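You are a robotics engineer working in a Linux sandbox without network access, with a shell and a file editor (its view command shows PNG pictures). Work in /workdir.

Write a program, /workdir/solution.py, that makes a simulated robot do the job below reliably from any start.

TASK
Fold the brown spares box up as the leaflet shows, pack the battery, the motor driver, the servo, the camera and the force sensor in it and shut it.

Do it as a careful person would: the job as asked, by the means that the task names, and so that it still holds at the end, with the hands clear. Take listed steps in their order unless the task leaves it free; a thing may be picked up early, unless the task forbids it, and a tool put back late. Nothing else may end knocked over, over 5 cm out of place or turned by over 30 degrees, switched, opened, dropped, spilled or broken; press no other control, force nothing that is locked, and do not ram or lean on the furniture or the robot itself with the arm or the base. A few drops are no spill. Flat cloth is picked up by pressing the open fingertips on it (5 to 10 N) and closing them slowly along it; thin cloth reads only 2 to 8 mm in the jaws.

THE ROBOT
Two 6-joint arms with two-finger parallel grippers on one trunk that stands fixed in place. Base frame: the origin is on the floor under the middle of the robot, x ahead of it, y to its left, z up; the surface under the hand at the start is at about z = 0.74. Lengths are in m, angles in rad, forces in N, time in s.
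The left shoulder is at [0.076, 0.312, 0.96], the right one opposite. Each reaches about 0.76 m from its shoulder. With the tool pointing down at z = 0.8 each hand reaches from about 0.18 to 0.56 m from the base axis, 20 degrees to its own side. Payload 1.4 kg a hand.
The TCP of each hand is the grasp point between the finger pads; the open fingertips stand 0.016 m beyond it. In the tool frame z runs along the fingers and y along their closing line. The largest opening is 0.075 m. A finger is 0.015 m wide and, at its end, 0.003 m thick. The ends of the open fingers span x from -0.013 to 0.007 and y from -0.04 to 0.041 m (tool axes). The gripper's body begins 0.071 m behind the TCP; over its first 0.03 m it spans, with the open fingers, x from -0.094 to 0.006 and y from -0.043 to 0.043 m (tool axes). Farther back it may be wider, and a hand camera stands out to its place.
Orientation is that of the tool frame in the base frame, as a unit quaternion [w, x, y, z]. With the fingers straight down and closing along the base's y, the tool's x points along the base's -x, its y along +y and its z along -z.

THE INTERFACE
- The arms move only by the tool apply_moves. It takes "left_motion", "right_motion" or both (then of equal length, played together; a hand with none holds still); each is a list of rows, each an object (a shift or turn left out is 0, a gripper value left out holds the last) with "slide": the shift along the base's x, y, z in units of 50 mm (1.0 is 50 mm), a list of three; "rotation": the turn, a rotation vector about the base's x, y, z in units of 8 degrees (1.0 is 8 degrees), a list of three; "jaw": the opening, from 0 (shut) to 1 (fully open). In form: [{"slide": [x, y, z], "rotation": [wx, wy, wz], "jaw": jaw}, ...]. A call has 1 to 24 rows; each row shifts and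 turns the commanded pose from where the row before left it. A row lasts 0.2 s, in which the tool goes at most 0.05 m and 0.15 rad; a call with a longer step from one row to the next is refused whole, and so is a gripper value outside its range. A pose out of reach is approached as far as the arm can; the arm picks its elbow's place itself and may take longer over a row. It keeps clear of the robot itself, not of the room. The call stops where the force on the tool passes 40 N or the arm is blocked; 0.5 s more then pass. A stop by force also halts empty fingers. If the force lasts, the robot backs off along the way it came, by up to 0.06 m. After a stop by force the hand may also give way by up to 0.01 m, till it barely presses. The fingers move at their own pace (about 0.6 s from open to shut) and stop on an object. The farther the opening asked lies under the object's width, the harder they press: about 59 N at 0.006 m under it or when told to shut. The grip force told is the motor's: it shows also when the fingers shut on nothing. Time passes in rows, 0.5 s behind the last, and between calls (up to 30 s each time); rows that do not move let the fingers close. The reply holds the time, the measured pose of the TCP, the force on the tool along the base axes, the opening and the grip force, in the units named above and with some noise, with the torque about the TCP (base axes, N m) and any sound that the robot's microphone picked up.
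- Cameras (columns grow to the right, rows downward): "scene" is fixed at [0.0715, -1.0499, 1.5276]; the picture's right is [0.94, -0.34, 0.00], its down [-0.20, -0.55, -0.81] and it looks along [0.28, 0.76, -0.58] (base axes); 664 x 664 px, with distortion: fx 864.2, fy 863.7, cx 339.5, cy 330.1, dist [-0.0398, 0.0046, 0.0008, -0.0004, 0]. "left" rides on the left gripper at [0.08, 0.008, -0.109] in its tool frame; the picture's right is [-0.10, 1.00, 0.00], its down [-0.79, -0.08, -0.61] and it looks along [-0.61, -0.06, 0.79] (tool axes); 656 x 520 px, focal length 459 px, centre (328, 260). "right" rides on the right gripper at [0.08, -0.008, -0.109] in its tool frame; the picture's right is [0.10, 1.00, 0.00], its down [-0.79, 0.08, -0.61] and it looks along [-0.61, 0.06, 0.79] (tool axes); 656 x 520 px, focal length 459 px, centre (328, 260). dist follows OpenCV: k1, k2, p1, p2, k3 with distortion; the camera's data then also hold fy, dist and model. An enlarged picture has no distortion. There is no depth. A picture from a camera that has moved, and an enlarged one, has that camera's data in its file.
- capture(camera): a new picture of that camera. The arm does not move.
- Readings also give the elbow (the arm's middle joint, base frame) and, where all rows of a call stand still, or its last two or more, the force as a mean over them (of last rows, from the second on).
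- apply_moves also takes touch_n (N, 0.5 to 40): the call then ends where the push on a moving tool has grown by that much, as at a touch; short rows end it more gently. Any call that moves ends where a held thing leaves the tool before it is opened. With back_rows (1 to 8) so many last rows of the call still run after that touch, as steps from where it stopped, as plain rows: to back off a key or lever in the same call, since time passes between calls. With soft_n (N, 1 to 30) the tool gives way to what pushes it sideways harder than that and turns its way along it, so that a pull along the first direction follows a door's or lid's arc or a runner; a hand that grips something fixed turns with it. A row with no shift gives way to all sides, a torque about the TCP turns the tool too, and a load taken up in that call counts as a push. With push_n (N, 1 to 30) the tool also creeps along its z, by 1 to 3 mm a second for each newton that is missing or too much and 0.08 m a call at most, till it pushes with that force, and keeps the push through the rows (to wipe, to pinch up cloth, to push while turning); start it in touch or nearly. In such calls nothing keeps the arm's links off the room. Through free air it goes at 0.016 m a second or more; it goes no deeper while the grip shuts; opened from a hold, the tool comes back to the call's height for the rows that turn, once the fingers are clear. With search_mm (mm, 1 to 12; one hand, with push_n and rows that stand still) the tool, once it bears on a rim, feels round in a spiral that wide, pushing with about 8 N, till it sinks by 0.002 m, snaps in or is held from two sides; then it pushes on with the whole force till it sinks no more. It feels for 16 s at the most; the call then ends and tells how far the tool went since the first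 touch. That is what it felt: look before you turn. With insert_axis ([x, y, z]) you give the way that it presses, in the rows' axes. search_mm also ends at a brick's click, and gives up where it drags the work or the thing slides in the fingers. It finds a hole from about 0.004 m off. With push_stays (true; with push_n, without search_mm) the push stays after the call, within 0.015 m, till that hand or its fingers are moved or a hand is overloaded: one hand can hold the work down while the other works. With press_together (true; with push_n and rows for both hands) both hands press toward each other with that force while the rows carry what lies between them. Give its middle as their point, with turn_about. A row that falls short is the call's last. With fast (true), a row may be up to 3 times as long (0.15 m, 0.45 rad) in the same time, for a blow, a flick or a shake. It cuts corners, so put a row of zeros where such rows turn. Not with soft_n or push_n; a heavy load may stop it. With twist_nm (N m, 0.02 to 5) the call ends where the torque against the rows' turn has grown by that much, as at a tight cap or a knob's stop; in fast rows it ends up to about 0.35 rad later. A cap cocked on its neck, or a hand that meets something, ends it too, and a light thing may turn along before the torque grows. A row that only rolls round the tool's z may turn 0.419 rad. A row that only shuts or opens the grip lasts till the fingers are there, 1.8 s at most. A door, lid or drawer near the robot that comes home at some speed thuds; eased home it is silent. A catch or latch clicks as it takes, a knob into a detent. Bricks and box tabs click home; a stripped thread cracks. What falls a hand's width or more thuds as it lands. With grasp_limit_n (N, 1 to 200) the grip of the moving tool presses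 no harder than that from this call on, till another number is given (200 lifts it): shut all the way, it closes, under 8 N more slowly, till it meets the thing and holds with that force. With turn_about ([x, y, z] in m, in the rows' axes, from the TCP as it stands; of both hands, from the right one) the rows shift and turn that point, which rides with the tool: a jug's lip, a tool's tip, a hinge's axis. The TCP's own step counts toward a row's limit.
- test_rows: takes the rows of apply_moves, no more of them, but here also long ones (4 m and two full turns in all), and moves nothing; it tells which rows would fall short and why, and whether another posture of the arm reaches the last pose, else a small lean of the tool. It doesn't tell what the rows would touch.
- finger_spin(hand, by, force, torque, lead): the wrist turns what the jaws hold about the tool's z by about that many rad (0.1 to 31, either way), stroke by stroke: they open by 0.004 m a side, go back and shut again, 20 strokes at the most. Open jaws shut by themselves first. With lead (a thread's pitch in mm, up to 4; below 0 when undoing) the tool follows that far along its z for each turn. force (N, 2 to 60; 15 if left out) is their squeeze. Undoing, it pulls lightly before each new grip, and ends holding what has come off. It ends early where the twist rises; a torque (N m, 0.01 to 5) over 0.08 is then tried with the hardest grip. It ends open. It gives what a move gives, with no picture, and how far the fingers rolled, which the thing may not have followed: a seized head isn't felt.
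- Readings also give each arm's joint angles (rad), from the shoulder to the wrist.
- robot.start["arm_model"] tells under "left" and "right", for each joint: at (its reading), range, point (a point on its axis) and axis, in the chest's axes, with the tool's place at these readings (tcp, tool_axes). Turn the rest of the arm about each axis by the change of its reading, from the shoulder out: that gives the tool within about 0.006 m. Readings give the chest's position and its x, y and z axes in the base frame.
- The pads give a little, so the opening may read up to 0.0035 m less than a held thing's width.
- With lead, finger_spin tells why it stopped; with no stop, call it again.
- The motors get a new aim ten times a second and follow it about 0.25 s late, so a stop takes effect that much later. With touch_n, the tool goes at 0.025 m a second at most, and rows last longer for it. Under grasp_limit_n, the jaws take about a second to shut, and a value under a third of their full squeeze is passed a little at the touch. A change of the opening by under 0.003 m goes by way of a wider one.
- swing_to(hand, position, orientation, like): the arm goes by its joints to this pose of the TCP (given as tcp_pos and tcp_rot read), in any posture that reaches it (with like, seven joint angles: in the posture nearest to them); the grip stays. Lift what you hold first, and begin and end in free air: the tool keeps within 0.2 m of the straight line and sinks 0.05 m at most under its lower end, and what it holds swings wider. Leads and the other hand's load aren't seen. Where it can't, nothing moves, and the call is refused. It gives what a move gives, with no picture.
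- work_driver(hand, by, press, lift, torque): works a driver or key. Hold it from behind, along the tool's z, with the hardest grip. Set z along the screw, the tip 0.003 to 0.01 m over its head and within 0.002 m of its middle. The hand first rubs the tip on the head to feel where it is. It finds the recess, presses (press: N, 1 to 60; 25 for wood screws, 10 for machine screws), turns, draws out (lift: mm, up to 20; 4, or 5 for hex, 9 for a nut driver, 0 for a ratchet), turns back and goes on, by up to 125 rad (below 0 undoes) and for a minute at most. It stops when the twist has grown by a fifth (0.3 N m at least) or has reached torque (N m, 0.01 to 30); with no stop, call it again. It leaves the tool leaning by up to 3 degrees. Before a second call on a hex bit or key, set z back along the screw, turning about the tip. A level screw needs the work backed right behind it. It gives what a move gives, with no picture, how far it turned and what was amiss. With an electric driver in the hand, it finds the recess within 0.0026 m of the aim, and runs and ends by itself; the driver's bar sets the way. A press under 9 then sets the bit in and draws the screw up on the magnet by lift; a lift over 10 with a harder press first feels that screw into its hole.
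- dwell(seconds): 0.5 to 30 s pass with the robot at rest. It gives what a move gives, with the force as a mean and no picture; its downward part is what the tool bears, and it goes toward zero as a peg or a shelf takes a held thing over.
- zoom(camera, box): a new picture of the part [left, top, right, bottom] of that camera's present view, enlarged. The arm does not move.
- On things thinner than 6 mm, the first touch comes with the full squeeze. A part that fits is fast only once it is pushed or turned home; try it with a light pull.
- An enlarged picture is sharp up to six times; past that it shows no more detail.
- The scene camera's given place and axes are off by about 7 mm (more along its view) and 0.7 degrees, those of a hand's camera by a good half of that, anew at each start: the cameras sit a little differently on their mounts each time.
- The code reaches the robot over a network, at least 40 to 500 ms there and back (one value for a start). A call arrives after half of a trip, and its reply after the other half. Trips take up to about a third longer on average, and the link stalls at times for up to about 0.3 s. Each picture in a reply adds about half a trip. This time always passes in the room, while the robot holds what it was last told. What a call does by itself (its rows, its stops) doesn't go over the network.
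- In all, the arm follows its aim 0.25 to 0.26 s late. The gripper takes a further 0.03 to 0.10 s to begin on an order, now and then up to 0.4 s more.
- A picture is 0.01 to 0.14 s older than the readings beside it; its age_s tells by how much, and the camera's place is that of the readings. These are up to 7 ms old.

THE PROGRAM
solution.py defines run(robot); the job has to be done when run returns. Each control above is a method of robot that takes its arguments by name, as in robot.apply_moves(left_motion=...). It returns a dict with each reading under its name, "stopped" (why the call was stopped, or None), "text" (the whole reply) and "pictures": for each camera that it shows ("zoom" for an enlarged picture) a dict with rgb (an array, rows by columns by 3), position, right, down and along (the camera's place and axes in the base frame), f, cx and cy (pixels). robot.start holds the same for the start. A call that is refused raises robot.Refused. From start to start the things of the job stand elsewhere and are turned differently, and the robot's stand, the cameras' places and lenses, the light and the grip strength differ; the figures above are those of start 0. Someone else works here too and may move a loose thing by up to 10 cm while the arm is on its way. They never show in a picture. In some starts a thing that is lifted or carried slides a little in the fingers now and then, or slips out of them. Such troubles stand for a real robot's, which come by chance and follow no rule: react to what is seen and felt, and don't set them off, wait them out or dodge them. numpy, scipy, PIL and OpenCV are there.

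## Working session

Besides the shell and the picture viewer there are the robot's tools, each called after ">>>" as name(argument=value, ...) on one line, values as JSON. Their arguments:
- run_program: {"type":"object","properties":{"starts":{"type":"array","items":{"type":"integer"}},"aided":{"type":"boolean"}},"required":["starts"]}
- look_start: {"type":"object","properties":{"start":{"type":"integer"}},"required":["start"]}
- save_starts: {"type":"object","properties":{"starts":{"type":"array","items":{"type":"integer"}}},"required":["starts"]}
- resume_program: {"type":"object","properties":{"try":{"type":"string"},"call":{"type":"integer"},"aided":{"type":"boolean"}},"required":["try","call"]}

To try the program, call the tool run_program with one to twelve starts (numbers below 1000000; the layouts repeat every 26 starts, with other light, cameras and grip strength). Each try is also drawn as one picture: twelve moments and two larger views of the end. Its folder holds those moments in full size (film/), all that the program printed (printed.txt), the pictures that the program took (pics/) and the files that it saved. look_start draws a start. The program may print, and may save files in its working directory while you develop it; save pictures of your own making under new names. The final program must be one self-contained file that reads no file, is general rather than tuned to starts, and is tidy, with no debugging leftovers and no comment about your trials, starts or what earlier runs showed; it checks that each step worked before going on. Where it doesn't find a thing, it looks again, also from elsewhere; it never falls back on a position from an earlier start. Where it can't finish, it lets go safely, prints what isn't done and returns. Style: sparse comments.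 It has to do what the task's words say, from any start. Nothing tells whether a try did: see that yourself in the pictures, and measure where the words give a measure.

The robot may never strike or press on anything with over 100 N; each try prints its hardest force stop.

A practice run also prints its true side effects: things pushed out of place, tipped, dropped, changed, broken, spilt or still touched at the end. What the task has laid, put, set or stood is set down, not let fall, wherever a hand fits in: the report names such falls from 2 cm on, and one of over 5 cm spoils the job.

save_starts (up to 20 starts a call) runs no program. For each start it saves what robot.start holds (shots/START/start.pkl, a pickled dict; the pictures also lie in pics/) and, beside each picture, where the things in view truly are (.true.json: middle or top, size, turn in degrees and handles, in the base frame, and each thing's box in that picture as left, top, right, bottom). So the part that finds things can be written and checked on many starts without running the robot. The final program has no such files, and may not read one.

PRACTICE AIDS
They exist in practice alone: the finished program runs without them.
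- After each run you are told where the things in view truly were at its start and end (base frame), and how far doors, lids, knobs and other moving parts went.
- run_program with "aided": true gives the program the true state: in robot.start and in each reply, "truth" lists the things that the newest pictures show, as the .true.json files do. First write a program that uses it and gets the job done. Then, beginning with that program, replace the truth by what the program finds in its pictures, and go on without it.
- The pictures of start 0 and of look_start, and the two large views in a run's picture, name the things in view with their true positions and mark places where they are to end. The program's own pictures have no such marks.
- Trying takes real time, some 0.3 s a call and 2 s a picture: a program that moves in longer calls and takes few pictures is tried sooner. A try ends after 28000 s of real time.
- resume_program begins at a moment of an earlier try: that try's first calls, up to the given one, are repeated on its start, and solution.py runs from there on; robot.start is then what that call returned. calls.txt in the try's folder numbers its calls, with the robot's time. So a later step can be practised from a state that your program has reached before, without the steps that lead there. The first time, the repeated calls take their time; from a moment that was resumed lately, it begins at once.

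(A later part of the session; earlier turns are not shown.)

```bash
cd /workdir && cat src/a_geom.py src/h_job.py src/f_move.py
```

```text
"""Folds the brown spares box, packs the five parts in it and shuts it."""
import contextlib
import itertools
import re

import cv2
import numpy as np
from scipy.optimize import least_squares

TABLE = 0.74
CARD = 0.003
ROW = 0.2


class Failed(Exception):
    pass


# Frames: 4 x 4 matrices, angles in degrees, mm() takes millimetres.

def unit(v):
    v = np.asarray(v, float)
    return v / (np.linalg.norm(v, axis=-1, keepdims=True) + 1e-12)


def dot(a, b):
    return np.sum(a * b, axis=-1)


def sind(deg):
    return np.sin(np.radians(deg))


def cosd(deg):
    return np.cos(np.radians(deg))


def atand(y, x):
    return np.degrees(np.arctan2(y, x))


def wrap(deg, period=360):
    return (deg + period / 2) % period - period / 2


def expm(w):
    return cv2.Rodrigues(np.array(w, float))[0]


def logm(R):
    v = np.array([R[2, 1] - R[1, 2], R[0, 2] - R[2, 0], R[1, 0] - R[0, 1]]) / 2
    s, c = np.linalg.norm(v), (np.trace(R) - 1) / 2
    if s < 1e-6:
        return v if c > 0 else cv2.Rodrigues(np.ascontiguousarray(R))[0].ravel()
    return v * np.arctan2(s, c) / s


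def frame(R=None, p=(0, 0, 0)):
    T = np.eye(4)
    if R is not None:
        T[:3, :3] = R
    T[:3, 3] = p
    return T


def shift(x=0.0, y=0.0, z=0.0):
    return frame(None, (x, y, z))


def mm(x=0.0, y=0.0, z=0.0):
    return frame(None, (x / 1000, y / 1000, z / 1000))


def turn(axis, deg):
    c, s = cosd(deg), sind(deg)
    i, j = (axis + 1) % 3, (axis + 2) % 3
    T = np.eye(4)
    T[i, i], T[i, j], T[j, i], T[j, j] = c, -s, s, c
    return T


def rx(deg):
    return turn(0, deg)


def ry(deg):
    return turn(1, deg)


def rz(deg):
    return turn(2, deg)


def inv(T):
    return frame(T[:3, :3].T, -T[:3, :3].T @ T[:3, 3])


def apply(T, points):
    return np.asarray(points, float) @ T[:3, :3].T + T[:3, 3]


def gap(A, B):
    return np.r_[B[:3, 3] - A[:3, 3], logm(B[:3, :3] @ A[:3, :3].T)]


def nudged(T, step):
    return frame(expm(step[3:]) @ T[:3, :3], T[:3, 3] + step[:3])


def blend(A, B, s):
    return nudged(A, s * gap(A, B))


def heading(T):
    return atand(T[1, 0], T[0, 0])


def on_table(x, y, yaw=0.0):
    return shift(x, y, TABLE) @ rz(yaw)


# The job.

class Job(Folder):
    def lay_out(self):
        """Takes the bench to reach as far as the things on it, and picks the blank's working place."""
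        blank, parts = self.box.cloud(), np.array([part.pose[:3, 3] for part in self.parts])
        low, high = np.r_[blank, parts].min(0), np.r_[blank, parts].max(0)
        self.blocks = [np.array([(low[0] + 0.12, -2, 0), (2, low[1] - 0.08, 0.98)]), np.array([(-1, max(high[1] + 0.13, 0.55), 0), (2, 2, 2)])]
        self.spots = np.array([(x, y, TABLE) for x in np.arange(max(self.edge + 0.05, 0.26), 0.61, 0.02)
                               for y in np.arange(low[1] + 0.005, max(high[1], 0.48), 0.02) if x < blank[:, 0].max() - 0.03 or y > 0.36])
        facing, x = np.sign(self.box.pose[1, 1]), max(self.edge + 0.086, 0.38)
        least = low[1] + (0.29 if facing > 0 else 0.4)

        def cost(y):
            self.site = on_table(x, y, 90 - 90 * facing)
            return 300 * abs(y - 0.03 * facing) + 1500 * max(0, least - y) + np.clip(-600 * self.room(parts), 0, 12).sum()

        cost(min(np.arange(-0.03, 0.085, 0.01), key=cost))
        print('site', self.edge, self.site[:2, 3] * 1000, self.room(parts) * 1000, parts[:, :2].ravel() * 1000)

    def nearest_first(self, kind):
        return [f"left {kind}", f"right {kind}"][::round(self.site[0, 0])]

    def site_for(self, name):
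        """The working place for a crease: one on the robot's side has to lie over the bench, one on the far side in reach."""
        beyond = (self.site @ PANELS[name].hinge)[0, 3] - self.site[0, 3]
        x = max(self.edge + 0.138, 0.385) if beyond < 0 else np.clip(self.edge + 0.08, 0.375, 0.43)
        return shift(x - self.site[0, 3]) @ self.site if abs(beyond) > 0.05 else self.site

    def room(self, points):
        """By how much a part at each point would be clear of the work on the blank and of its way there."""
        outline = np.r_[RIM[::3], GRID[::5]]
        work = apply(self.site, np.r_[outline, [(x, -0.215, 0) for x in (-0.02, 0.02)]])
        first = self.site_for(self.nearest_first("side")[0])
        way = np.concatenate([apply(blend(self.box.pose, first, share), outline) for share in (0.25, 0.5, 0.75, 1)])
        return np.min([np.linalg.norm(points[:, None] - cloud, axis=2).min(1) - margin for cloud, margin in ((work, 0.07), (way, 0.04))], axis=0)

    def make_room(self, allowed):
        """Sets parts that lie in the way aside."""
        for part in self.parts:
            def better_spots():
                here, others = part.pose[:3, 3], np.array([other.pose[:3, 3] for other in self.parts if other is not part])
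                room = np.minimum(self.room(self.spots), np.linalg.norm(self.spots[:, None] - others, axis=2).min(1) - 0.08)
                reach = np.hypot(self.spots[:, 0] - 0.06, self.spots[:, 1] - 0.3 * np.sign(here[1]))
                costs = np.linalg.norm(self.spots - here, axis=1) - 12 * np.minimum(room, 0.015) + 5 * np.maximum(reach - 0.5, 0)
                now = self.room(here[None])[0]
                return [self.spots[i] for i in np.argsort(costs)[:3] if now < -allowed and room[i] > now + 0.018 and reach[i] < 0.58]

            def step(attempt):
                self.move(part, [(2 * i, shift(*spot) @ rz(yaw)) for i, spot in enumerate(spots) for yaw in range(0, 360, 30)])
                spots.clear()

            spots = better_spots()
            self.insist(f"the {part.name} would not be set aside", lambda: not spots, step, crease=None)

    def insist(self, complaint, done, step, tries=5, crease="base"):
        """Repeats a step until it has worked, with the blank at the working place for a crease, if one is named."""
        cramped, nudges = False, itertools.cycle((-0.012, 0, 0.015))
        for attempt in range(tries):
            try:
                if done():
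                    return
                if crease and cramped:
                    self.drag(shift(next(nudges), -0.4 * self.site[1, 3]) @ self.site_for(crease))
                elif crease:
                    self.settle(crease)
                cramped = False
                step(attempt)
            except Stopped as e:
                print('STOPPED', e)
                self.back_off()
            except OutOfReach as e:
                print('REACH', e)
                cramped = True
        if not done():
            raise Failed(complaint)

    def settle(self, name):
        site, hinge = self.site_for(name), PANELS[name].hinge

        def placed():
            self.measured()
            off = np.maximum(np.abs(gap(self.box.pose, site)), np.abs(gap(self.box.pose @ hinge, site @ hinge)))
            return np.all(off[[0, 1, 5]] < (0.028, 0.038, 0.15)) and self.box.pose[0, 3] > min(site[0, 3], self.edge + 0.08) - 0.018

        self.make_room(0.035)
        self.insist("the blank would not slide into place", placed, lambda attempt: self.drag(site), 8, None)

    def lift_edge(self, name):
        chain, tried = FRONT if name in FRONT else [name], []

        def raised():
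            self.measured(chain[0]), self.measured(name)
            angles = [self.box.angle[link] for link in chain]
            return sum(angles) > 45 or spot(chain, angles, PANELS[name].width)[1] > 7.8

        self.insist(f"the {name} would not lift", raised, lambda attempt: self.pry(name, tried), 10, name)

    def stand_up(self, name, least, angle):
        presses = []

        def step(attempt):
            self.lift_edge(name)
            if attempt > 1 and self.box.angle[name] < 22:
                self.pry(name, [])
                self.lift_edge(name)
            presses.append(self.box.angle[name] > 45)
            self.crease(name, angle + 2 * sum(presses), 12 if "side" in name else 7)

        self.lift_edge(name)
        self.insist(f"the {name} would not stay up", lambda: self.measured(name) > least - 2 * sum(presses), step, 7)

    def fold_front(self, attempt):
        def curled():
            return self.measured("front wall") > 14 and self.measured("inner wall") + self.box.angle["wall top"] > 50

        def curl(attempt):
            self.lift_edge("inner wall")
            self.curl_front(128 + 4 * attempt)

        self.insist("the inner wall would not bend over", curled, curl, 4)
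        self.roll_front()

    def turn_in(self, name):
        least, short = (86, 0) if "back" in name else (64, 19)
        self.insist(f"the {name} would not stay in", lambda: self.box.angle[name] > 45 and self.measured(name) > least,
                    lambda attempt: self.fold_ear(name, short, 1.5 + attempt))

    def prepare(self):
        self.survey()
        self.lay_out()
        self.make_room(0.005)

    def fold_tray(self):
        for name in self.nearest_first("side"):
            self.stand_up(name, 72, 142)
        for name in (*FRONT_EARS, "right back ear", "left back ear"):
            self.turn_in(name)
        self.insist("the inner wall's tabs would not go home", lambda: self.box.locked, self.fold_front)

    def fold_lid(self):
        self.site = shift(y=-np.clip(self.site[1, 3] * self.site[1, 1] + 0.01, 0, 0.07) * self.site[1, 1]) @ self.site
        for name in self.nearest_first("wing")[::-1]:
            self.stand_up(name, 90, 170)
        self.stand_up("flap", 52, 120)
        for name in ("left wing", "right wing", "left back ear", "right back ear"):
            self.box.expect(name, self.box.angle[name], 0.1)
        self.insist("the back wall would not rise", lambda: self.measured("back wall") > 28, lambda attempt: self.raise_back(), tries=4)

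    def fill(self):
        for name in BACK:
            self.box.expect(name, self.box.angle[name], 0.5)
        for part in self.parts:
            self.insist(f"the {part.name} would not go in", lambda: part.packed, lambda attempt: self.pack(part), 7, None)

    def is_shut(self):
        """Whether a fresh picture shows the lid down, with none of the parts in sight and no card sticking out."""
        box = self.box
        if self.measured("back wall") + self.measured("lid") < 170:
            return False
        view = self.look(self.face(apply(box.pose, (0, -0.04, 0.048)), 120, [], across=box.pose[:3, 1]))
        print('shut?', box.mismatch(view), [part.name for part in view.parts])
        if self.lost or box.mismatch(view) > 0.6 or any(self.inside(part) for part in view.parts):
            box.expect_all(BACK, (55, 50, 55), (20, 20, 20))
            self.measured("back wall"), self.measured("lid")
            return False
        return box.angle["back wall"] + box.angle["lid"] > 174

    def close(self):
        self.insist("the lid would not shut", self.is_shut, lambda attempt: self.shut(), crease=None)

    def retire(self):
        for arm in self.arms:
            if arm.load:
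                free = self.spots[self.room(self.spots) > -0.02]
                spots = free[np.argsort(np.linalg.norm(free - arm.pose[:3, 3], axis=1))[:6]]
                self.put(arm, [(0, shift(*spot) @ rz(yaw)) for spot in spots for yaw in range(0, 360, 30)], False)
            self.let_go(arm)
        for arm in self.arms:
            self.park(arm).go()


def run(robot):
    job = Job(robot)
    steps = [("find the blank and the parts", job.prepare), ("fold the tray", job.fold_tray), ("fold the lid", job.fold_lid),
             ("pack the parts", job.fill), ("shut the box", job.close)]
    try:
        while steps:
            steps[0][1]()
            steps.pop(0)
        print("The box is folded, packed and shut.")
    except (Failed, robot.Refused) as trouble:
        print(f"Stopped, as {trouble}. Not done: {', '.join(name for name, _ in steps)}.")
        job.back_off()
    with contextlib.suppress(Failed, robot.Refused):
        job.retire()
# Moving parts.

class Hold:
    """How the jaws sit on a part: their turn against it, the width between them and the hand's lean."""

    def __init__(self, turned, span, pitch, sway):
        self.turned, self.span, self.pitch, self.sway = turned, span, pitch, sway
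        self.opening = min(75, span + 24)

    def frame(self, shut=True, righted=0.0):
        """The hand in the part's frame. Shutting squares the part in the jaws; righting the hand tilts the part."""
        low = 1 + 6 * sind(abs(self.pitch)) + self.opening / 2 * sind(abs(self.sway))
        turned, sway = (90 * round(self.turned / 90), 0) if shut else (self.turned, self.sway)
        centre = mm(z=8 + 24 * sind(abs(self.pitch) * righted))
        return centre @ rz(turned) @ ry(self.pitch * (1 - righted)) @ rx(sway) @ DOWN @ mm(z=(8 - low) / cosd(self.pitch))


class Mover(Bench):
    def awkwardness(self, arm, pose, above, opening, cloud):
        slack = min(arm.slack(pose), arm.slack(above))
        if slack < 2 or off_block(arm.balls(arm.believed(above), 75), BODY) < 0:
            return np.inf
        return max(0, 8 - slack) + 3000 * max(0, 0.005 - self.clearance(arm, pose, opening, cloud, False))

    def best_release(self, arm, hold, places, cloud):
        best = (np.inf, None, None)
        for (cost, place), righted in itertools.product(places, (0, 0.5, 1) if hold.pitch else (0,)):
            cost, pose = cost + abs(hold.pitch) * righted, place @ hold.frame(righted=righted)
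            if cost < best[0]:
                cost += self.awkwardness(arm, pose, mm(z=72) @ pose, hold.span + 6, cloud)
                best = min(best, (cost, pose, place), key=lambda entry: entry[0])
        return best

    def best_grasp(self, part, places):
        cloud, best, releases, part.lying = self.standing(), (np.inf, None, None), {}, False
        holds = sorted((cost + 0.6 * abs(pitch) + 2 * abs(sway), turned, span, pitch, sway) for (cost, turned, span), pitch, sway
                       in itertools.product(part.grips(), (0, -12, 12, -22, 22, -30, 30, -37, 37, -44, 44), (0, -8, 8, -14, 14)))
        for (cost, *style), arm in itertools.product(holds, self.arms):
            if cost > best[0] - 20:
                break
            hold = Hold(*style)
            pose = part.pose @ hold.frame(shut=False)
            cost += self.awkwardness(arm, pose, pose @ mm(z=-48), hold.opening, cloud)
            cost += min(np.abs(arm.posture(pose @ mm(z=-48)) - arm.posture(arm.goal)).max() / 4, 20)
            if cost < best[0]:
                key = arm, round(hold.turned / 90) % 4, hold.pitch
                if key not in releases:
                    releases[key] = self.best_release(arm, hold, places, cloud)[0]
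                best = min(best, (cost + releases[key], arm, hold), key=lambda entry: entry[0])
        part.lying = True
        return best[1:]

    def draw_in(self, part):
        """Slides a part that cannot be gripped where it lies to a handier place, under the shut fingertips."""
        x, y, _ = part.pose[:3, 3]
        arm, part.lying = self.left if y > 0 else self.right, False
        out = (x - 0.06, y - 0.3 * arm.side)
        top = on_table(x, y, atand(*out[::-1])) @ mm(-4, 0, part.size[2])
        end = top @ shift(np.clip(0.42 - np.hypot(*out), -0.1, 0.1))
        grips = [ry(-lean) @ rz(turned) @ DOWN for lean in (0, -25, 30, 44, 50, 56, 60) for turned in (90, -90)]
        grips = [grip for grip in grips if all(self.possible(arm, place @ grip, 0) for place in (top, mm(z=20) @ top, end))]
        if not grips:
            raise Failed(f"the {part.name} is out of reach")
        self.travel(arm.jaw(0), mm(z=20) @ top @ grips[0]).land(top @ grips[0]).press(6).go()
        part.pose = end @ inv(top) @ part.pose
        arm.to(end @ grips[0], speed=0.05, push=arm.push).to(mm(z=60) @ arm.goal).go()

    def locate(self, part):
        part.lying, tried = False, []
        for above in (110, 150, 150):
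            if not part.lying:
                self.glance(self.face(part.pose[:3, 3], above, tried))
        self.search([part])

    def pick(self, part, places):
        """Looks from just over the part until it lies as planned, and takes it up."""
        seen = False
        for attempt in range(7):
            if not part.lying:
                self.locate(part)
            arm, hold = self.best_grasp(part, places)
            if arm is None:
                self.draw_in(part)
                continue
            grasp = part.pose @ hold.frame(shut=False)
            if seen and np.linalg.norm(gap(arm.goal, grasp @ mm(z=-48)) * (1, 1, 1, 0.06, 0.06, 0.06)) < 0.022:
                break
            view = self.glance(self.travel(arm.jaw(75), grasp @ mm(z=-48), grasp))
            arm.trust(view)
            # The hand's shadow can spoil the close view of a part that has just been seen from farther off.
            seen = part.lying = part in view.parts or attempt > 2
        else:
            raise Stopped(f"the {part.name} does not lie still")
        print('pick', part.name, arm.name, part.pose[:2, 3] * 1000, heading(part.pose), vars(hold))
        part.lying = False
        arm.jaw(hold.opening).to(grasp @ mm(z=-30), grasp @ mm(z=-7), speed=0.1).to(grasp, speed=0.03, push=(0, 0, -3)).go()
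        arm.jaw(0, 1).go(grasp_limit_n=PART_GRIP)
        if arm.width < 14:
            raise Stopped(f"the jaws missed the {part.name}")
        arm.load, arm.hold, hold.span = part, hold, arm.width + 2
        return arm.to(grasp @ mm(z=-36), speed=0.1).go()

    def passing(self, arm, corner, goal):
        """A free pose at or over a corner of the way, given in the box's frame, turned toward the goal if there is room."""
        cloud, poses = self.box.cloud(), []
        for (wider, higher), model in itertools.product(((1, 0), (1.08, 0), (1.08, 25), (1.08, 60), (1, 100), (1, 150)), (goal, arm.goal)):
            point = apply(self.box.pose, (np.multiply(corner, (wider, wider, 1)) + (0, 0, higher)) / 1000)
            there, then = (atand(y - 0.3 * arm.side, x - 0.06) for x, y, _ in (point, model[:3, 3]))
            poses.append(self.within_reach(arm, frame((rz(there - then) @ model)[:3, :3], point)))
        return max(poses, key=lambda pose: min(0.016, self.clearance(arm, pose, cloud=cloud, other=False), arm.slack(pose) / 100))

    def carry(self, arm, goal):
        """Goes round the far side of the lid, so that the part stays over the bench."""
        to_box, far = inv(self.box.pose), np.sign(self.box.pose[0, 0])
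        (x, y, _), (_, goal_y, _) = 1000 * apply(to_box, [arm.goal[:3, 3], goal[:3, 3]])
        if self.box.locked and y > 110 > goal_y:
            corners = [(x, max(y, 335), 40), (150 * far, 335, 40)] if x * far < 120 else []
            for corner in [*corners, (150 * far, 70, 72)]:
                self.travel(arm, self.passing(arm, corner, goal))
        return self.travel(arm, goal).go()

    def put(self, arm, places, in_box):
        part, before = arm.load, self.box.pose
        arm.load = None
        _, pose, place = self.best_release(arm, arm.hold, places, self.standing())
        arm.load = part
        if pose is None:
            raise Failed(f"there is no place for the {part.name} within reach")
        self.carry(arm, mm(z=72 if in_box else 36) @ pose)
        if in_box:
            self.confirm(arm)
            pose, place = (self.box.pose @ inv(before) @ T for T in (pose, place))
        if arm.width < 12:
            raise Stopped(f"the {part.name} has slipped")
        arm.to(mm(z=55 if in_box else 30) @ pose).to(mm(z=14) @ pose, speed=0.09).to(pose, speed=0.03).go()
        arm.load, part.pose, part.lying = None, place, True
        arm.jaw(arm.width + 10, 1).wait(1).to(pose @ mm(z=-26), mm(z=72) @ pose, speed=0.1).go(grasp_limit_n=200)

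    def move(self, part, places, in_box=False):
        arm = next((arm for arm in self.arms if arm.load is part), None) or self.pick(part, places)
        self.put(arm, places, in_box)
        return arm

    def slots(self, part):
        """Places in the box for a part, with their cost, around its own and clear of those packed."""
        x, y, yaw = part.slot
        places = []
        for turned in (0, 180, 90, 270):
            offers = []
            for right, back in itertools.product(range(-12, 13, 4), repeat=2):
                place = mm(x + right, y + back, 4) @ rz(yaw + turned)
                over = np.abs(1000 * apply(place, part.shape(part.size))[:, :2] - (0, 2)) - (72, 62)
                gaps = [apart(part.balls(self.box.pose @ place), other.balls()) for other in self.parts if other.packed and other is not part]
                cost = 0.6 * np.hypot(right, back) + 4 * max(0, over.max()) + 3000 * max(0, 0.002 - min(gaps, default=1))
                offers.append((cost + abs(sind(turned)) * (part.size[0] - part.size[1]), self.box.pose @ place))
            places += sorted(offers, key=lambda offer: offer[0])[:5]
        return sorted(places, key=lambda offer: offer[0])

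    def inside(self, part):
        return part.lying and np.all(np.abs((inv(self.box.pose) @ part.pose)[:2, 3]) < (0.064, 0.054))

    def pack(self, part):
        self.measured()
        if not part.lying and part not in (self.left.load, self.right.load):
            self.locate(part)
        if not self.inside(part):
            arm = self.move(part, self.slots(part), in_box=True)
            view = self.look(arm.jaw(75, 1))
            print('packed', [(p.name, (inv(self.box.pose) @ p.pose)[:2, 3] * 1000) for p in view.parts])
        part.packed = self.inside(part)
```

```bash
cd /workdir && head -c 29000 src/g_fold.py
```

```text
# Folding.

BACK = ("back wall", "lid", "flap")
FRONT_HOLDS = [(abs(x) / 5 + y / 4, x, y) for x in (-30, 0, 30) for y in (42, 55)]


def spot(names, angles, radius, off=0.0):
    """A place on the last of a chain of panels, or off its outer face, in the frame of the first crease."""
    lengths, slopes = [*(PANELS[name].width for name in names[:-1]), radius], np.cumsum(angles)
    return lengths @ cosd(slopes) + off * sind(slopes[-1]), lengths @ sind(slopes) - off * cosd(slopes[-1])


class Stance:
    """A hand with its jaws across a crease. Places are in mm in the crease's frame; a positive lean is inward."""

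    def __init__(self, box, arm, name, along, flip, sway):
        self.box, self.arm, self.name, self.along = box, arm, name, -along * np.sign(flip)
        self.grip = rx(sway) @ rz(flip) @ DOWN
        self.cost, self.flip = 0.25 * abs(sway) + 0.06 * abs(along), flip
        self.renew()

    def renew(self):
        self.hinge = self.box.hinge(self.name)
        return self

    def at(self, x, z, lean, beside=0.0):
        return self.hinge @ mm(x, self.along, z) @ ry(-lean) @ mm(beside) @ self.grip

    def finger(self):
        """Where the outer fingertip has got to."""
        tip = inv(self.hinge) @ self.arm.pose
        return (tip[:3, 3] * 1000 + tip[:3, 1] * np.sign(tip[0, 1]) * self.arm.width / 2)[::2]


class Sweep:
    """The outer finger leads a raised edge up with its pad, on which it hardly slides, and pushes the panel over with its tip."""

    def __init__(self, stance, lean, width, start, centre):
        self.stance, self.arm, self.lean, self.width, self.start, self.centre = stance, stance.arm, lean, width, start, centre
        self.cost, self.off, self.give = stance.cost - lean / 3, np.interp(start, (10, 45), (9, 16)), 1.0
        if "wing" in stance.name:
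            self.cost += (25 + stance.along * PANELS[stance.name].hinge[1, 1]) / 4

    def at(self, angle, off=0.0, above=0.0):
        """The opening and the pose for that angle of the panel."""
        depth = np.interp(angle, (45, 90), (min(1 + self.width * sind(self.start), 12), 12))
        opening = 75 if above else np.interp(angle, (50, 95), (75, 24))
        x = self.centre[0] + (self.width - depth * (angle > 90)) * cosd(angle) + 1.5 * sind(angle) + off
        z = self.centre[1] + self.width * sind(angle) - depth * sind(max(angle, 90)) + 1.5 + above
        return opening, self.stance.at(x, z, np.interp(angle, (85, 125), (-4, self.lean)), -opening / 2)

    def way(self, end):
        return [self.at(self.start, self.off, 30), self.at(self.start), self.at(90), self.at(end), self.at(90, 40, 35)]

    def push(self, angle, newtons):
        return self.give * newtons * self.stance.hinge[:3, :3] @ (-sind(max(angle, 90)), 0, cosd(max(angle, 90)))

    def reached(self):
        x, z = self.stance.finger()
        return 90 - atand(x - self.centre[0], z - self.centre[1])

    def move(self, angle, newtons=0.0, behind=0.0):
        opening, pose = self.at(angle)
        return self.arm.jaw(opening).to(pose, speed=0.049, push=self.push(angle - behind, newtons))

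    def rise(self):
        arm, (opening, beside) = self.arm, self.at(self.start, self.off)
        arm.jaw(opening).land(beside)
        self.move(self.start, np.interp(self.start, (25, 45), (7, 2))).wait(2)
        for angle in np.linspace(self.start, 95, 2 + int((95 - self.start) / 7))[1:]:
            arm.push = self.push(90, max(np.interp(angle, (35, 60), (7, 2)), np.interp(angle - self.start, (0, 45), (2, 6))))
            opening, pose = self.at(angle)
            arm.jaw(opening).step(pose)
        arm.go()

    def over(self, end):
        """The soft wrist lags sideways, so each step starts from where the tip has got to."""
        for _ in range(7):
            angle = min(end, max(self.reached(), 85) + 24)
            self.move(angle, 7, 6).go()
            if self.reached() > end - 9:
                break


class Folder(Mover):
    def nearer(self, end):
        """The hand on the side of the lid (1) or of the front wall (-1)."""
        return self.left if end * self.box.pose[1, 1] > 0 else self.right

    def stances(self, name, arms, sways, places=None):
        places = places or ((14,) if "wall" in name else (0, -25, 25) if "wing" in name else (0, -25, 25, -50, 50))
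        stances = [Stance(self.box, arm, name, *rest) for arm in arms for rest in itertools.product(places, (90, -90), sways)]
        return sorted(stances, key=lambda stance: stance.cost)

    def bear(self, arm, newtons):
        """Presses down until the reading shows about that force."""
        (arm if arm.push.any() else arm.press(0.6 * newtons)).go()
        for _ in range(4):
            lack = newtons - arm.force[2]
            if -7 < lack < 4:
                break
            more = np.clip(0.7 * lack - arm.push[2], 0.3 * newtons, 1.5 * newtons) / -arm.push[2]
            arm.to(arm.goal, speed=0.05, push=more * arm.push).go()

    def holds(self, spots):
        """Cost, hand, place and opening for the ways to pin the blank at one of the spots. No place means staying put."""
        styles = [*((0.2 * abs(lean), 75, ry(lean)) for lean in (0, -15, 15, -30, 30)), (4, 0, rx(0)), (12, 0, rx(20)), (12, 0, rx(-20))]
        for arm, (cost, x, y) in itertools.product(self.arms, spots):
            point = (self.box.pose @ mm(x, y))[:3, 3]
            if arm.push.any() and np.linalg.norm(point - arm.goal[:3, 3]) < 0.025:
                yield -25, arm, None, arm.opening
            for yaw, (extra, opening, lean) in itertools.product(range(0, 360, 30), styles):
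                yield cost + extra - 60 * arm.side * point[1], arm, mm(x, y, 3) @ rz(yaw) @ lean @ DOWN, opening

    def hold_for(self, ways, spots, later=()):
        """Picks one of the ways (cost, hand, openings and poses), pins the blank with the other hand and returns the way's number."""
        def swept(worker):
            for number, (cost, arm, way) in enumerate(ways):
                if arm is worker and all(self.possible(arm, pose, opening, other=False) for opening, pose in way):
                    yield cost, np.concatenate([arm.balls(arm.believed(pose), opening) for opening, pose in way]), number

        beside = {self.rig.other(worker): list(itertools.islice(swept(worker), 14)) for worker in self.arms}
        standing, least, best = self.standing(later), np.inf, None
        for cost, arm, place, opening in sorted(self.holds(spots), key=lambda hold: hold[0]):
            rivals = [way for way in beside[arm] if cost + way[0] < least]
            pose = arm.goal if place is None else self.box.pose @ place
            if rivals and self.over_bench(pose, opening) and arm.slack(pose) > 2:
                bulk = arm.balls(arm.believed(pose), opening)
                bulk = np.r_[bulk, bulk[-16:] + (0, 0, 0.04, 0)]
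                total, number = min((cost + extra + 2000 * max(0, 0.034 - apart(bulk, balls)), number) for extra, balls, number in rivals)
                if total < least and all(self.possible(arm, mm(z=z) @ pose, opening + 10, False, standing) for z in (0, 40)):
                    least, best = total, (number, arm, place, opening)
                    near = min(apart(bulk, balls) for _, balls, n in rivals if n == number)
        if best is None:
            raise OutOfReach("the hands cannot both reach the blank")
        number, holder, place, opening = best
        print('hold', holder.name, number, f'{near:.3f} {ways[number][0]:.0f} {least:.0f}', opening if place is not None else None)
        if place is not None:
            for arm in self.arms:
                self.let_go(arm)
            self.confirm(self.travel(holder.jaw(opening), mm(z=40) @ self.box.pose @ place))
            self.bear(holder.land(self.box.pose @ place), 22)
        return number

    def drag_grip(self, arm, end, places):
        standing = self.standing()
        for _, x, y, yaw, lean in sorted((abs(lean) + 0.1 * np.hypot(x, y - places[0]), x, y, yaw, lean) for x, y, yaw, lean
                                         in itertools.product((0, -45, 45), places, range(0, 360, 30), (0, -15, 15, -30, 30))):
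            grip = mm(x, y, 3) @ rz(yaw) @ ry(lean) @ DOWN
            poses = [mm(z=z) @ pose @ grip for pose in (self.box.pose, end) for z in (0, 40)]
            if all(self.over_bench(pose, 75) and arm.slack(pose) > 6 and self.possible(arm, pose, 75) for pose in poses):
                if self.possible(arm, poses[0], 85, cloud=standing):
                    return grip
        return None

    def drag(self, goal):
        """Slides the blank toward the goal under lightly pressed fingertips; turning it takes both hands."""
        box, off = self.box, gap(self.box.pose, goal)
        for arm in self.arms:
            self.let_go(arm)
        teams = [{self.nearer(1): (240, 275, 210), self.nearer(-1): (-45, -20)}] * int(abs(off[5]) > 0.07)
        for team, share in itertools.product(teams + [{arm: (60, 0, 120, 200)} for arm in self.arms], (1, 0.5)):
            end = nudged(box.pose, share * off * (1, 1, 0, 0, 0, len(team) - 1))
            grips = {arm: self.drag_grip(arm, end, places) for arm, places in team.items()}
            if all(grip is not None for grip in grips.values()):
                break
        else:
            raise Failed("the blank is out of reach")
        for arm, grip in grips.items():
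            self.confirm(self.travel(arm.jaw(75), mm(z=40) @ box.pose @ grip, end @ grip))
            arm.land(box.pose @ grip).press(7).go()
        self.lost = True
        aims = {arm: end @ inv(box.pose) @ arm.pose for arm in team}
        for _ in range(3):
            for arm, grip in grips.items():
                lag = gap(arm.pose, aims[arm])[:2]
                arm.to(end @ grip, speed=0.08, push=arm.push + np.r_[200 * lag / max(1, np.linalg.norm(lag) / 0.012), 0])
            self.rig.play()
            lags = np.array([gap(arm.pose, aims[arm])[:2] for arm in team])
            box.pose = shift(*-lags.mean(0)) @ end
            if np.abs(lags).max() < 0.006:
                break
        for arm in team:
            here = shift(*gap(arm.goal, arm.pose)[:2]) @ arm.goal
            arm.to(here).to(self.within_reach(arm, mm(z=90) @ here))
        self.look(arm, 0.03, 8)

    def prying_stance(self, name, tried):
        """The stance in which the hand can roll farthest, and how far."""
        width, best = PANELS[name].width, (-np.inf, None, None)
        for stance in self.stances(name, self.arms, (0, -8, 8, -16, 16)):
            arm, above = stance.arm, stance.at(width - 32, 28, -4)
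            if best[0] < 39 - stance.cost and self.possible(arm, above, 75):
                for lean in range(4, 37, 4):
                    rolled = stance.at(width - 70, 1.5, lean, 36)
                    if not self.possible(arm, rolled, 75):
                        break
                    merit = lean - stance.cost + min(15, arm.slack(above), arm.slack(rolled)) / 5 - 5 * tried.count(arm)
                    best = max(best, (merit, stance, lean), key=lambda entry: entry[0])
        if best[1] is None:
            raise OutOfReach(f"the {name} is out of reach")
        return best[1:]

    def pry(self, name, tried):
        """Lifts a flat panel's edge: one finger holds the blank down, the other bites the edge, the hand rolls."""
        for arm in self.arms:
            self.let_go(arm)
        width, (stance, lean) = PANELS[name].width, self.prying_stance(name, tried)
        arm, force, dip = stance.arm, 22 if self.box.angle[name] > 4 else 30, (3.5, 5, 2.5)[len(tried) % 3]
        tried.append(arm)
        self.confirm(self.travel(arm.jaw(75), stance.at(width - 32, 28, -4), stance.at(width - 70, 1.5, lean, 36)))
        self.bear(arm.land(stance.renew().at(width - 32, 0.5, -dip)), 23)
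        arm.jaw(width + 4).step(stance.at(width - 32, 0, 1 - dip)).wait(2).go(grasp_limit_n=14)
        heel, behind = width - 32 - arm.width / 2, arm.width - width
        print('Q pry', name, arm.name, force, lean, round(self.box.angle[name]))
        tell(self, arm, stance, name, 'bite')
        arm.jaw(width - 12, 1)
        for roll in np.linspace(0, lean, 7)[1:]:
            span = np.sqrt(width ** 2 - (behind * sind(roll)) ** 2) + behind * cosd(roll)
            arm.step(stance.at(heel, 1 - roll / 16, roll, span / 2))
        with contextlib.suppress(Stopped):
            arm.go(grasp_limit_n=force)
        slipped = "wing" in name and arm.width < width - 11
        self.box.expect(name, (2 if slipped else 13) + self.box.angle[name] / 2, 6)
        tell(self, arm, stance, name, 'roll')
        now = inv(stance.hinge) @ arm.pose
        lean = atand(now[0, 2], -now[2, 2])
        heel, arm.push = now[0, 3] * 1000 - arm.width / 2 * cosd(lean), np.array([0, 0, -6.0])
        for opening, roll in zip(np.minimum(np.linspace(arm.width + 8, 84, 5), 75), np.linspace(lean, 16, 6)[1:]):
            arm.jaw(opening).step(stance.at(heel, 2.5, roll, opening / 2 - 1))
        arm.to(stance.at(heel, 18, 13, 37.5), self.within_reach(arm, stance.at(heel + 42, 38, 0))).go(grasp_limit_n=200)
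        self.look(arm, 0.025, 6)
        tell(self, arm, stance, name, f'rest {self.box.angle[name]:.0f}')

    def sweep(self, name, arms, end, spots, width, start, centre=(0, 0)):
        """Pins the blank with one hand and sweeps a raised panel upright with the other."""
        stances = self.stances(name, arms, (0, -8, 8, -16, 16))
        sweeps = sorted((Sweep(stance, lean, width, min(start, 85), centre) for stance in stances for lean in (-4, -16)), key=lambda s: s.cost)
        sweep = sweeps[self.hold_for([(sweep.cost, sweep.arm, sweep.way(end)) for sweep in sweeps], spots, {name: end})]
        self.confirm(self.travel(sweep.arm.jaw(75), sweep.way(end)[0][1]))
        # The blank winds up the wrist of the hand that pins it, which takes up some of the push.
        lever = (inv(sweep.stance.renew().hinge) @ self.rig.other(sweep.arm).goal)[1, 3] - sweep.stance.along / 1000
        sweep.give = min(1 + 28 * lever ** 2, 1.8)
        print('Q sweep', name, sweep.arm.name, round(start), sweep.lean)
        tell(self, sweep.arm, sweep.stance, name, 'land')
        sweep.rise()
        tell(self, sweep.arm, sweep.stance, name, 'mid 95')
        return sweep

    def crease(self, name, angle, newtons):
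        """Folds a side wall, wing or flap well past upright, so that it stays up when it has sprung back."""
        box, start, rest = self.box, self.box.angle[name], 0.57 * angle
        rows = (0, -55, 55) if "side" in name else (185, 155) if name == "flap" else (185, 155, 110, 68, 50)
        spots = [(abs(y - rows[0]) / (4 if "wing" in name else 10), x, y) for x in (-55, -20, 20, 55) for y in rows]
        sweep = self.sweep(name, self.arms, angle, spots, PANELS[name].width, start)
        for ear in NAMES:
            if PANELS[ear].parent == name:
                box.expect(ear, -1, 4)
        risen = True
        if "wing" in name:
            box.expect(name, 82, 12)
            self.look(sweep.arm, 0.006, 7)
            sweep.stance.renew()
            risen = start > 40 or not self.lost and box.angle[name] > 55
        if not self.lost:
            sweep.give = 1.0
        box.expect(name, *((rest, 10) if risen else (30, 20)))
        if risen:
            sweep.over(angle)
            tell(self, sweep.arm, sweep.stance, name, f'over {angle:.0f}')
            sweep.move(angle, newtons).wait(6 if name == "flap" else 19).go()
            tell(self, sweep.arm, sweep.stance, name, f'press 1')
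            sweep.move(angle - 5, 4), sweep.move(120, 1)
        sweep.arm.to(sweep.at(95, 4 + 36 * cosd(rest))[1], speed=0.049).to(mm(z=20) @ sweep.at(95, 18 + 36 * cosd(rest))[1])
        self.look(sweep.arm.jaw(75).to(sweep.way(angle)[-1][1]), 0.02, 5)
        tell(self, sweep.arm, sweep.stance, name, f'rest {box.angle[name]:.0f}')

    def fold_ear(self, name, short, seconds):
        """Leads the ear round with one finger until it is that short of its side wall, which the other finger backs."""
        box, end, side = self.box, 1 if "back" in name else -1, PANELS[name].parent
        arm, slope, start = self.nearer(end), box.angle[side], min(box.angle[name], 90) - 36
        bow = [(7 + 38 * cosd(a), 42 * sind(a)) for a in (start, *np.linspace(start + 25, 110, 5))] + [(-26, 33, 1)]

        def place(lean, flip, sway, out, inward, backing=9, slope=slope):
            opening = max(0, inward + backing)
            x, z = spot([side], [slope], 28, -inward)
            hinge = box.pose @ mm(y=end * (83.3 + out)) @ inv(box.pose) @ box.hinge(side)
            return opening, hinge @ mm(x, 0, z) @ ry(max(0, out) / 4 - lean) @ mm(opening / 2) @ rx(sway) @ rz(flip) @ DOWN

        def lead(way):
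            for (before, last), (opening, pose) in zip(way, way[1:]):
                arm.jaw((before + opening) / 2).step(blend(last, pose, 0.5)).jaw(opening).step(pose)
            return arm

        # A finger's slanting flank may face the ear only if the hand sways well away from it.
        away = end * (1 if "left" in name else -1)
        styles = sorted((0.5 * abs(lean) + abs(sway - 26), slope - 90 + lean, flip * away, sway * away) for lean in (0, 8, 16, 24, -8)
                        for flip, sways in ((90, (27, 33)), (-90, (26, 20, 32, 10))) for sway in sways)
        points = ((35, bow[0]), (0, bow[0]), (0, bow[-1]), (0, (-28, 0)))
        ways = [(cost, arm, [(40, mm(z=z) @ place(*style, *point)[1]) for z, point in points]) for cost, *style in styles]
        _, *style = styles[self.hold_for(ways, [(0.05 * y, x, -end * y) for x in (-35, 0, 35) for y in (30, 115, 160)])]
        round_about = [place(*style, *point) for point in bow]
        self.travel(arm.jaw(0), mm(z=35) @ round_about[0][1]).jaw(round_about[0][0]).to(round_about[0][1], speed=0.12).go()
        box.expect(name, 92 - short, 8)
        lead(round_about).go()
        arm.jaw(short and short + 6).to(place(*style, -28, short + 6, 0)[1]).wait(int(seconds / ROW)).go(grasp_limit_n=12)
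        lead([(arm.width, arm.goal), *(place(*style, *point[:2], 2, 87) for point in bow[:-4:-1])])
        arm.to(self.within_reach(arm, mm(z=50) @ arm.goal)).go(grasp_limit_n=200)

    def curl_front(self, angle):
        """Creases the inner wall over, then takes it between the fingers and starts the front wall up by it."""
        box, arm = self.box, self.nearer(-1)
        now = [box.angle[name] for name in FRONT]
        top, edge = spot(FRONT[:1], now[:1], 48), spot(FRONT, now, 46)
        x, z = np.subtract(edge, top)
        sweep = self.sweep("front wall", [arm], now[0] + angle, FRONT_HOLDS, np.hypot(x, z), atand(z, x), top)
        sweep.over(now[0] + angle)
        stance = sweep.stance
        tell(self, arm, stance, "front wall", f'over {angle:.0f}')
        box.expect_all(FRONT, (23, 4, 56), (8, 0.1, 10))
        arm.to(stance.at(top[0] - 7, top[1] + 35, 12), speed=0.06).jaw(0, 3).go()
        for angle in np.linspace(now[0], 60, 4)[1:]:
            push = 3 * stance.hinge[:3, :3] @ (-sind(angle), 0, cosd(angle))
            arm.to(self.within_reach(arm, stance.at(48 * cosd(angle) - 7, 48 * sind(angle) + 35, 12)), speed=0.049, push=push)
        arm.wait(2).go()
        arm.to(stance.at(34, 62, 4), speed=0.06).jaw(75, 2).to(self.within_reach(arm, stance.at(15, 100, -8)))
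        self.look(arm)

    def roll_front(self):
        """Raises the front wall with one finger behind it, the other reaching over the bent inner wall."""
        box, arm = self.box, self.nearer(-1)
        now = [box.angle[name] for name in FRONT]
        (x, z), start = np.max([spot(FRONT[:1], now[:1], 48), spot(FRONT, now, 46)], axis=0), now[0] - 12
        above, stances = (x + 12, z + 5, -40, -37.5), self.stances("front wall", [arm], (0, -10, 10), (66,))
        ways = [(stance.cost, arm, [(60, stance.at(*place)) for place in (above, (38, 8, -46, -37.5), (3, 43, -56, -30), (-20, 40, 0))]
                 + [(10, self.on_ridge(stance))]) for stance in stances]
        stance = stances[self.hold_for(ways, FRONT_HOLDS)]
        self.confirm(self.travel(arm.jaw(75), stance.at(*above)))
        turn = stance.renew().hinge[:3, :3]
        box.expect_all(FRONT, (48, *now[1:]), (6, 0.1, 8))
        arm.to(stance.at(x + 12, 37 * sind(start) + 14, -46, -37.5), speed=0.09)
        for angle, lean in zip(np.linspace(start, 90, 5), (-46, -46, -47, -51, -56)):
            push = 3 * (angle > start) * turn @ (-sind(angle), 0, cosd(angle))
            arm.to(stance.at(*spot(FRONT[:1], [angle], max(39, 25 + angle / 5), 3), lean, -37.5), speed=0.049, push=push).go()
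        for z in (44, 46, 48):
            for newtons in (4.5, 6.5):
                arm.jaw(75).to(stance.at(3, z, -56, -37.5), speed=0.049, push=newtons * turn @ (-1, 0, 0.5)).wait(1).go()
                if stance.finger()[0] < 5:
                    break
            for _ in range(3):
                # Under this limit the jaws shut slowly; the hand follows so that the outer finger stays put.
                arm.jaw(42).to(stance.at(3, z, -56, -max(42, arm.width - 13) / 2), speed=0.008, push=-4 * turn[:, 0]).wait(1).go(grasp_limit_n=12)
                if arm.width < 47:
                    return self.tuck_front(stance)
        raise Stopped("the jaws catch the inner wall's edge")

    def on_ridge(self, stance):
        """Astride the front wall and swayed so far that the gripper's rail lies on the wall top."""
        return Stance(self.box, stance.arm, stance.name, abs(stance.along), stance.flip, -25 * np.sign(stance.flip)).at(-2, 8, 1)

    def tuck_front(self, stance):
        """Works the inner wall down over the ears, easing off to let them slip forward, until the tabs click home."""
        arm, clicks, outward, last, stuck = stance.arm, self.rig.clicks, stance.hinge[:3, 0], 0, 1
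        for _ in range(18):
            x, _, z = (inv(stance.hinge) @ arm.pose)[:3, 3] * 1000
            dip = np.degrees(np.arcsin(np.clip((51 - z) / 36, -1, 1)))
            if arm.width > arm.opening + 4:
                arm.jaw(75, 3).go()
                raise Stopped("the jaws catch the inner wall's edge")
            if dip > 35:
                break
            stuck += z > last - 1.5
            if z <= last - 1.5:
                opening, last = 9 + 34 * cosd(dip + 14), z
                arm.jaw(opening).to(stance.at(3, min(z - 11, 40), 0, -opening / 2), speed=0.04, push=(0, 0, -5)).go()
            elif stuck % 2:
                # A front wall that leans in bars the side walls' way, so it is drawn back under load.
                arm.to(stance.at(x + 9, z - 7, 0), speed=0.015, push=3 * outward + (0, 0, -4)).go()
                last = np.inf
            else:
                arm.jaw(47).to(stance.at(3, 40, -40, -23.5), speed=0.08, push=-2 * outward).go(grasp_limit_n=200)
                last = np.inf
        else:
            raise Stopped("the inner wall sticks on the ears")
        self.box.expect_all(FRONT, (50, 30, 66), (6, 0.1, 15))
        for _ in range(3):
            # The fingertip strokes downward as it closes, which draws the wall top over.
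            for x in np.arange(-6.5, 4 - min(arm.opening, 32), -3.2)[::-1]:
                z = 49.5 - np.sqrt((46 + x / 3) ** 2 - (x + 7) ** 2)
                arm.to(stance.at(x, z, 1, 1.5 - x / 2), speed=0.04, push=(0, 0, -8)).jaw(3 - x, 1)
            arm.wait(1).go()
            arm.contact = RAIL
            for newtons in (0, 12, 20, 27):
                if self.rig.clicks < clicks + 2 and arm.force[2] < 29 and arm.width < 16:
                    arm.to(self.on_ridge(stance), speed=0.05, push=(0, 0, -newtons)).wait(1).go()
            arm.to(stance.at(-2, 10, 0)).go()
            arm.contact = TIP
            if self.rig.clicks > clicks:
                break
            arm.jaw(28).to(stance.at(-10, 24, 0)).go()
        if self.rig.clicks > clicks:
            self.box.lock()
        arm.jaw(30, 1).to(stance.at(-3.5, 18, 0)).wait(1).jaw(75).to(stance.at(-20, 24, 0))
        arm.to(self.within_reach(arm, stance.at(-15, 95, 0))).go()
        self.let_go(self.rig.other(arm))
        self.park(self.rig.other(arm))
        self.look(arm)

    def raise_back(self):
        """Swings the back wall up by the flap, keeping the lid taut so that only the lower crease gives."""
        box, arm = self.box, self.nearer(1)

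        def on_flap():
            now = [box.angle[name] for name in BACK]
            lean = np.clip(sum(now) - 90, -20, 15)
            return *spot(BACK, (*now[:2], lean + 90 - sum(now[:2])), 20), lean

        def raised(angle):
            lean = min(angle, angle / 10 + 18) - 20
            return *spot(BACK, (angle, 4, lean + 86 - angle), 20 + angle / 40), lean

        stances = self.stances("back wall", [arm], (0, -10, 10, -20, 20, -30, 30))
        ways = [(stance.cost, arm, [(20, stance.at(*place)) for place in (on_flap(), *map(raised, (50, 75, 93)))]) for stance in stances]
        spots = [(abs(x) / 5 - y / 4, x, y) for x in (-30, 0, 30) for y in (0, -18, -36)]
        stance = stances[self.hold_for(ways, spots, {"back wall": 90, "lid": 8, "flap": 10})]
        self.confirm(self.travel(arm.jaw(75), mm(z=45) @ stance.renew().at(*on_flap())))
        arm.jaw(50).to(stance.renew().at(*on_flap()), speed=0.1).jaw(0, 3).go()
        angles = np.arange(93, box.angle["back wall"] + box.angle["lid"] + 3, -12)[::-1]
        box.expect_all(BACK, (36, 0, 37), (8, 3, 8))
        for angle in angles:
            arm.to(stance.at(*raised(angle)), speed=0.09, push=4 * stance.hinge[:3, :3] @ (cosd(angle), 0, sind(angle))).go()
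        self.rig.rest(1)
        arm.to(*(stance.at(*raised(angle)) for angle in (78, 60)), stance.at(*on_flap())).jaw(75, 3).go()
        arm.to(self.within_reach(arm, mm(z=50) @ arm.goal)).go()
        self.let_go(self.rig.other(arm))

    def stance_for(self, name, arm, places, opening):
        for stance in self.stances(name, [arm], (0, -10, 10, -20, 20)):
            if all(self.possible(arm, stance.at(*place), opening) for place in places):
                return stance
        raise OutOfReach("the lid is out of reach")

    def shut(self):
        box, now = self.box, [self.box.angle[name] for name in BACK[:2]]

        def on_lid(wall, lid, radius, off, opening=0):
            return opening, (*spot(BACK[:2], np.maximum((wall, lid), now), radius, off), -45, opening / 2)

        if now[1] < 25:
            way = [on_lid(0, 0, 172, 38), on_lid(0, 0, 140, 12), on_lid(52, 4, 132, 3), on_lid(66, 8, 110, 3), on_lid(70, 8, 56, 3, 45),
                   on_lid(90, 12, 54, 3, 62), on_lid(90, 32, 52, 3, 62)]
        else:
            # A lid that is creased already is pushed at its root, or its wings would come down on the ears.
            way = [on_lid(0, 0, 60, 50), on_lid(0, 0, 10, 10), on_lid(75, 0, 10, 3, 20), (34, (9, 38, -45, -17))]
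        way.append((62, (12, 36, -45, -31)))
        front = self.stance_for("front wall", self.nearer(-1), [(5, 0, -42), (30, 97, 0), (-34, 65, -36), (-28, 133, 0)], 0)
        back = self.stance_for("back wall", self.nearer(1), [*(place for _, place in way), (-3, 35, -16, -31)], 62)
        stop, arm = front.arm, back.arm
        self.travel(arm.jaw(0), back.at(*way[0][1])).go()
        self.confirm(self.travel(stop.jaw(75), front.at(45, 90, -25)))
        try:
            self.bring_lid(front.renew(), back.renew(), way[1:])
            self.tuck_flap(front.renew(), back.renew())
        except Stopped:
            # The lid springs back, so the hand has to leave the way it came.
            box.expect_all(BACK, (47, 45, box.angle["flap"]), (4, 20, 15))
            stop.jaw(stop.width + 15, 1).to(self.within_reach(stop, front.at(45, max(height(stop.goal), 90), -25)), speed=0.1)
            arm.to(back.at(50, 70, -45), speed=0.1).jaw(0).to(self.within_reach(arm, back.at(205, 110, -45))).go()
            raise

    def bring_lid(self, front, back, way):
        """One hand stops the box while the other brings the lid over, eases the wings in and stays astride the crease."""
        box, stop, arm, forward = self.box, front.arm, back.arm, front.hinge[:3, 0]
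        self.bear(stop.jaw(0).to(front.at(30, 40, -42)).land(front.at(5, -0.5, -42)), 16)
        box.expect_all(BACK, (87, 71, box.angle["flap"]), (2, 6, 4))
        for opening, place in way:
            arm.jaw(opening).to(back.at(*place), speed=0.06, push=2 * forward).go()
        arm.to(back.at(-2, 35, -38, -31), speed=0.05, push=2 * forward).go()
        arm.to(back.at(-2, 35, -15, -31), speed=0.05, push=2 * forward + (0, 0, -3)).wait(3).go()
        arm.to(back.at(-1, 35, -38, -31), speed=0.05, push=forward + (0, 0, -2)).go()
        self.look(stop.to(front.at(14, 10, -42), front.at(48, 45, -30), front.at(40, 130, -25)))
        if self.lost or box.angle["back wall"] + box.angle["lid"] < 146:
            raise Stopped("the lid would not come down")

    def tuck_flap(self, front, back):
        """Creases the flap by i
```

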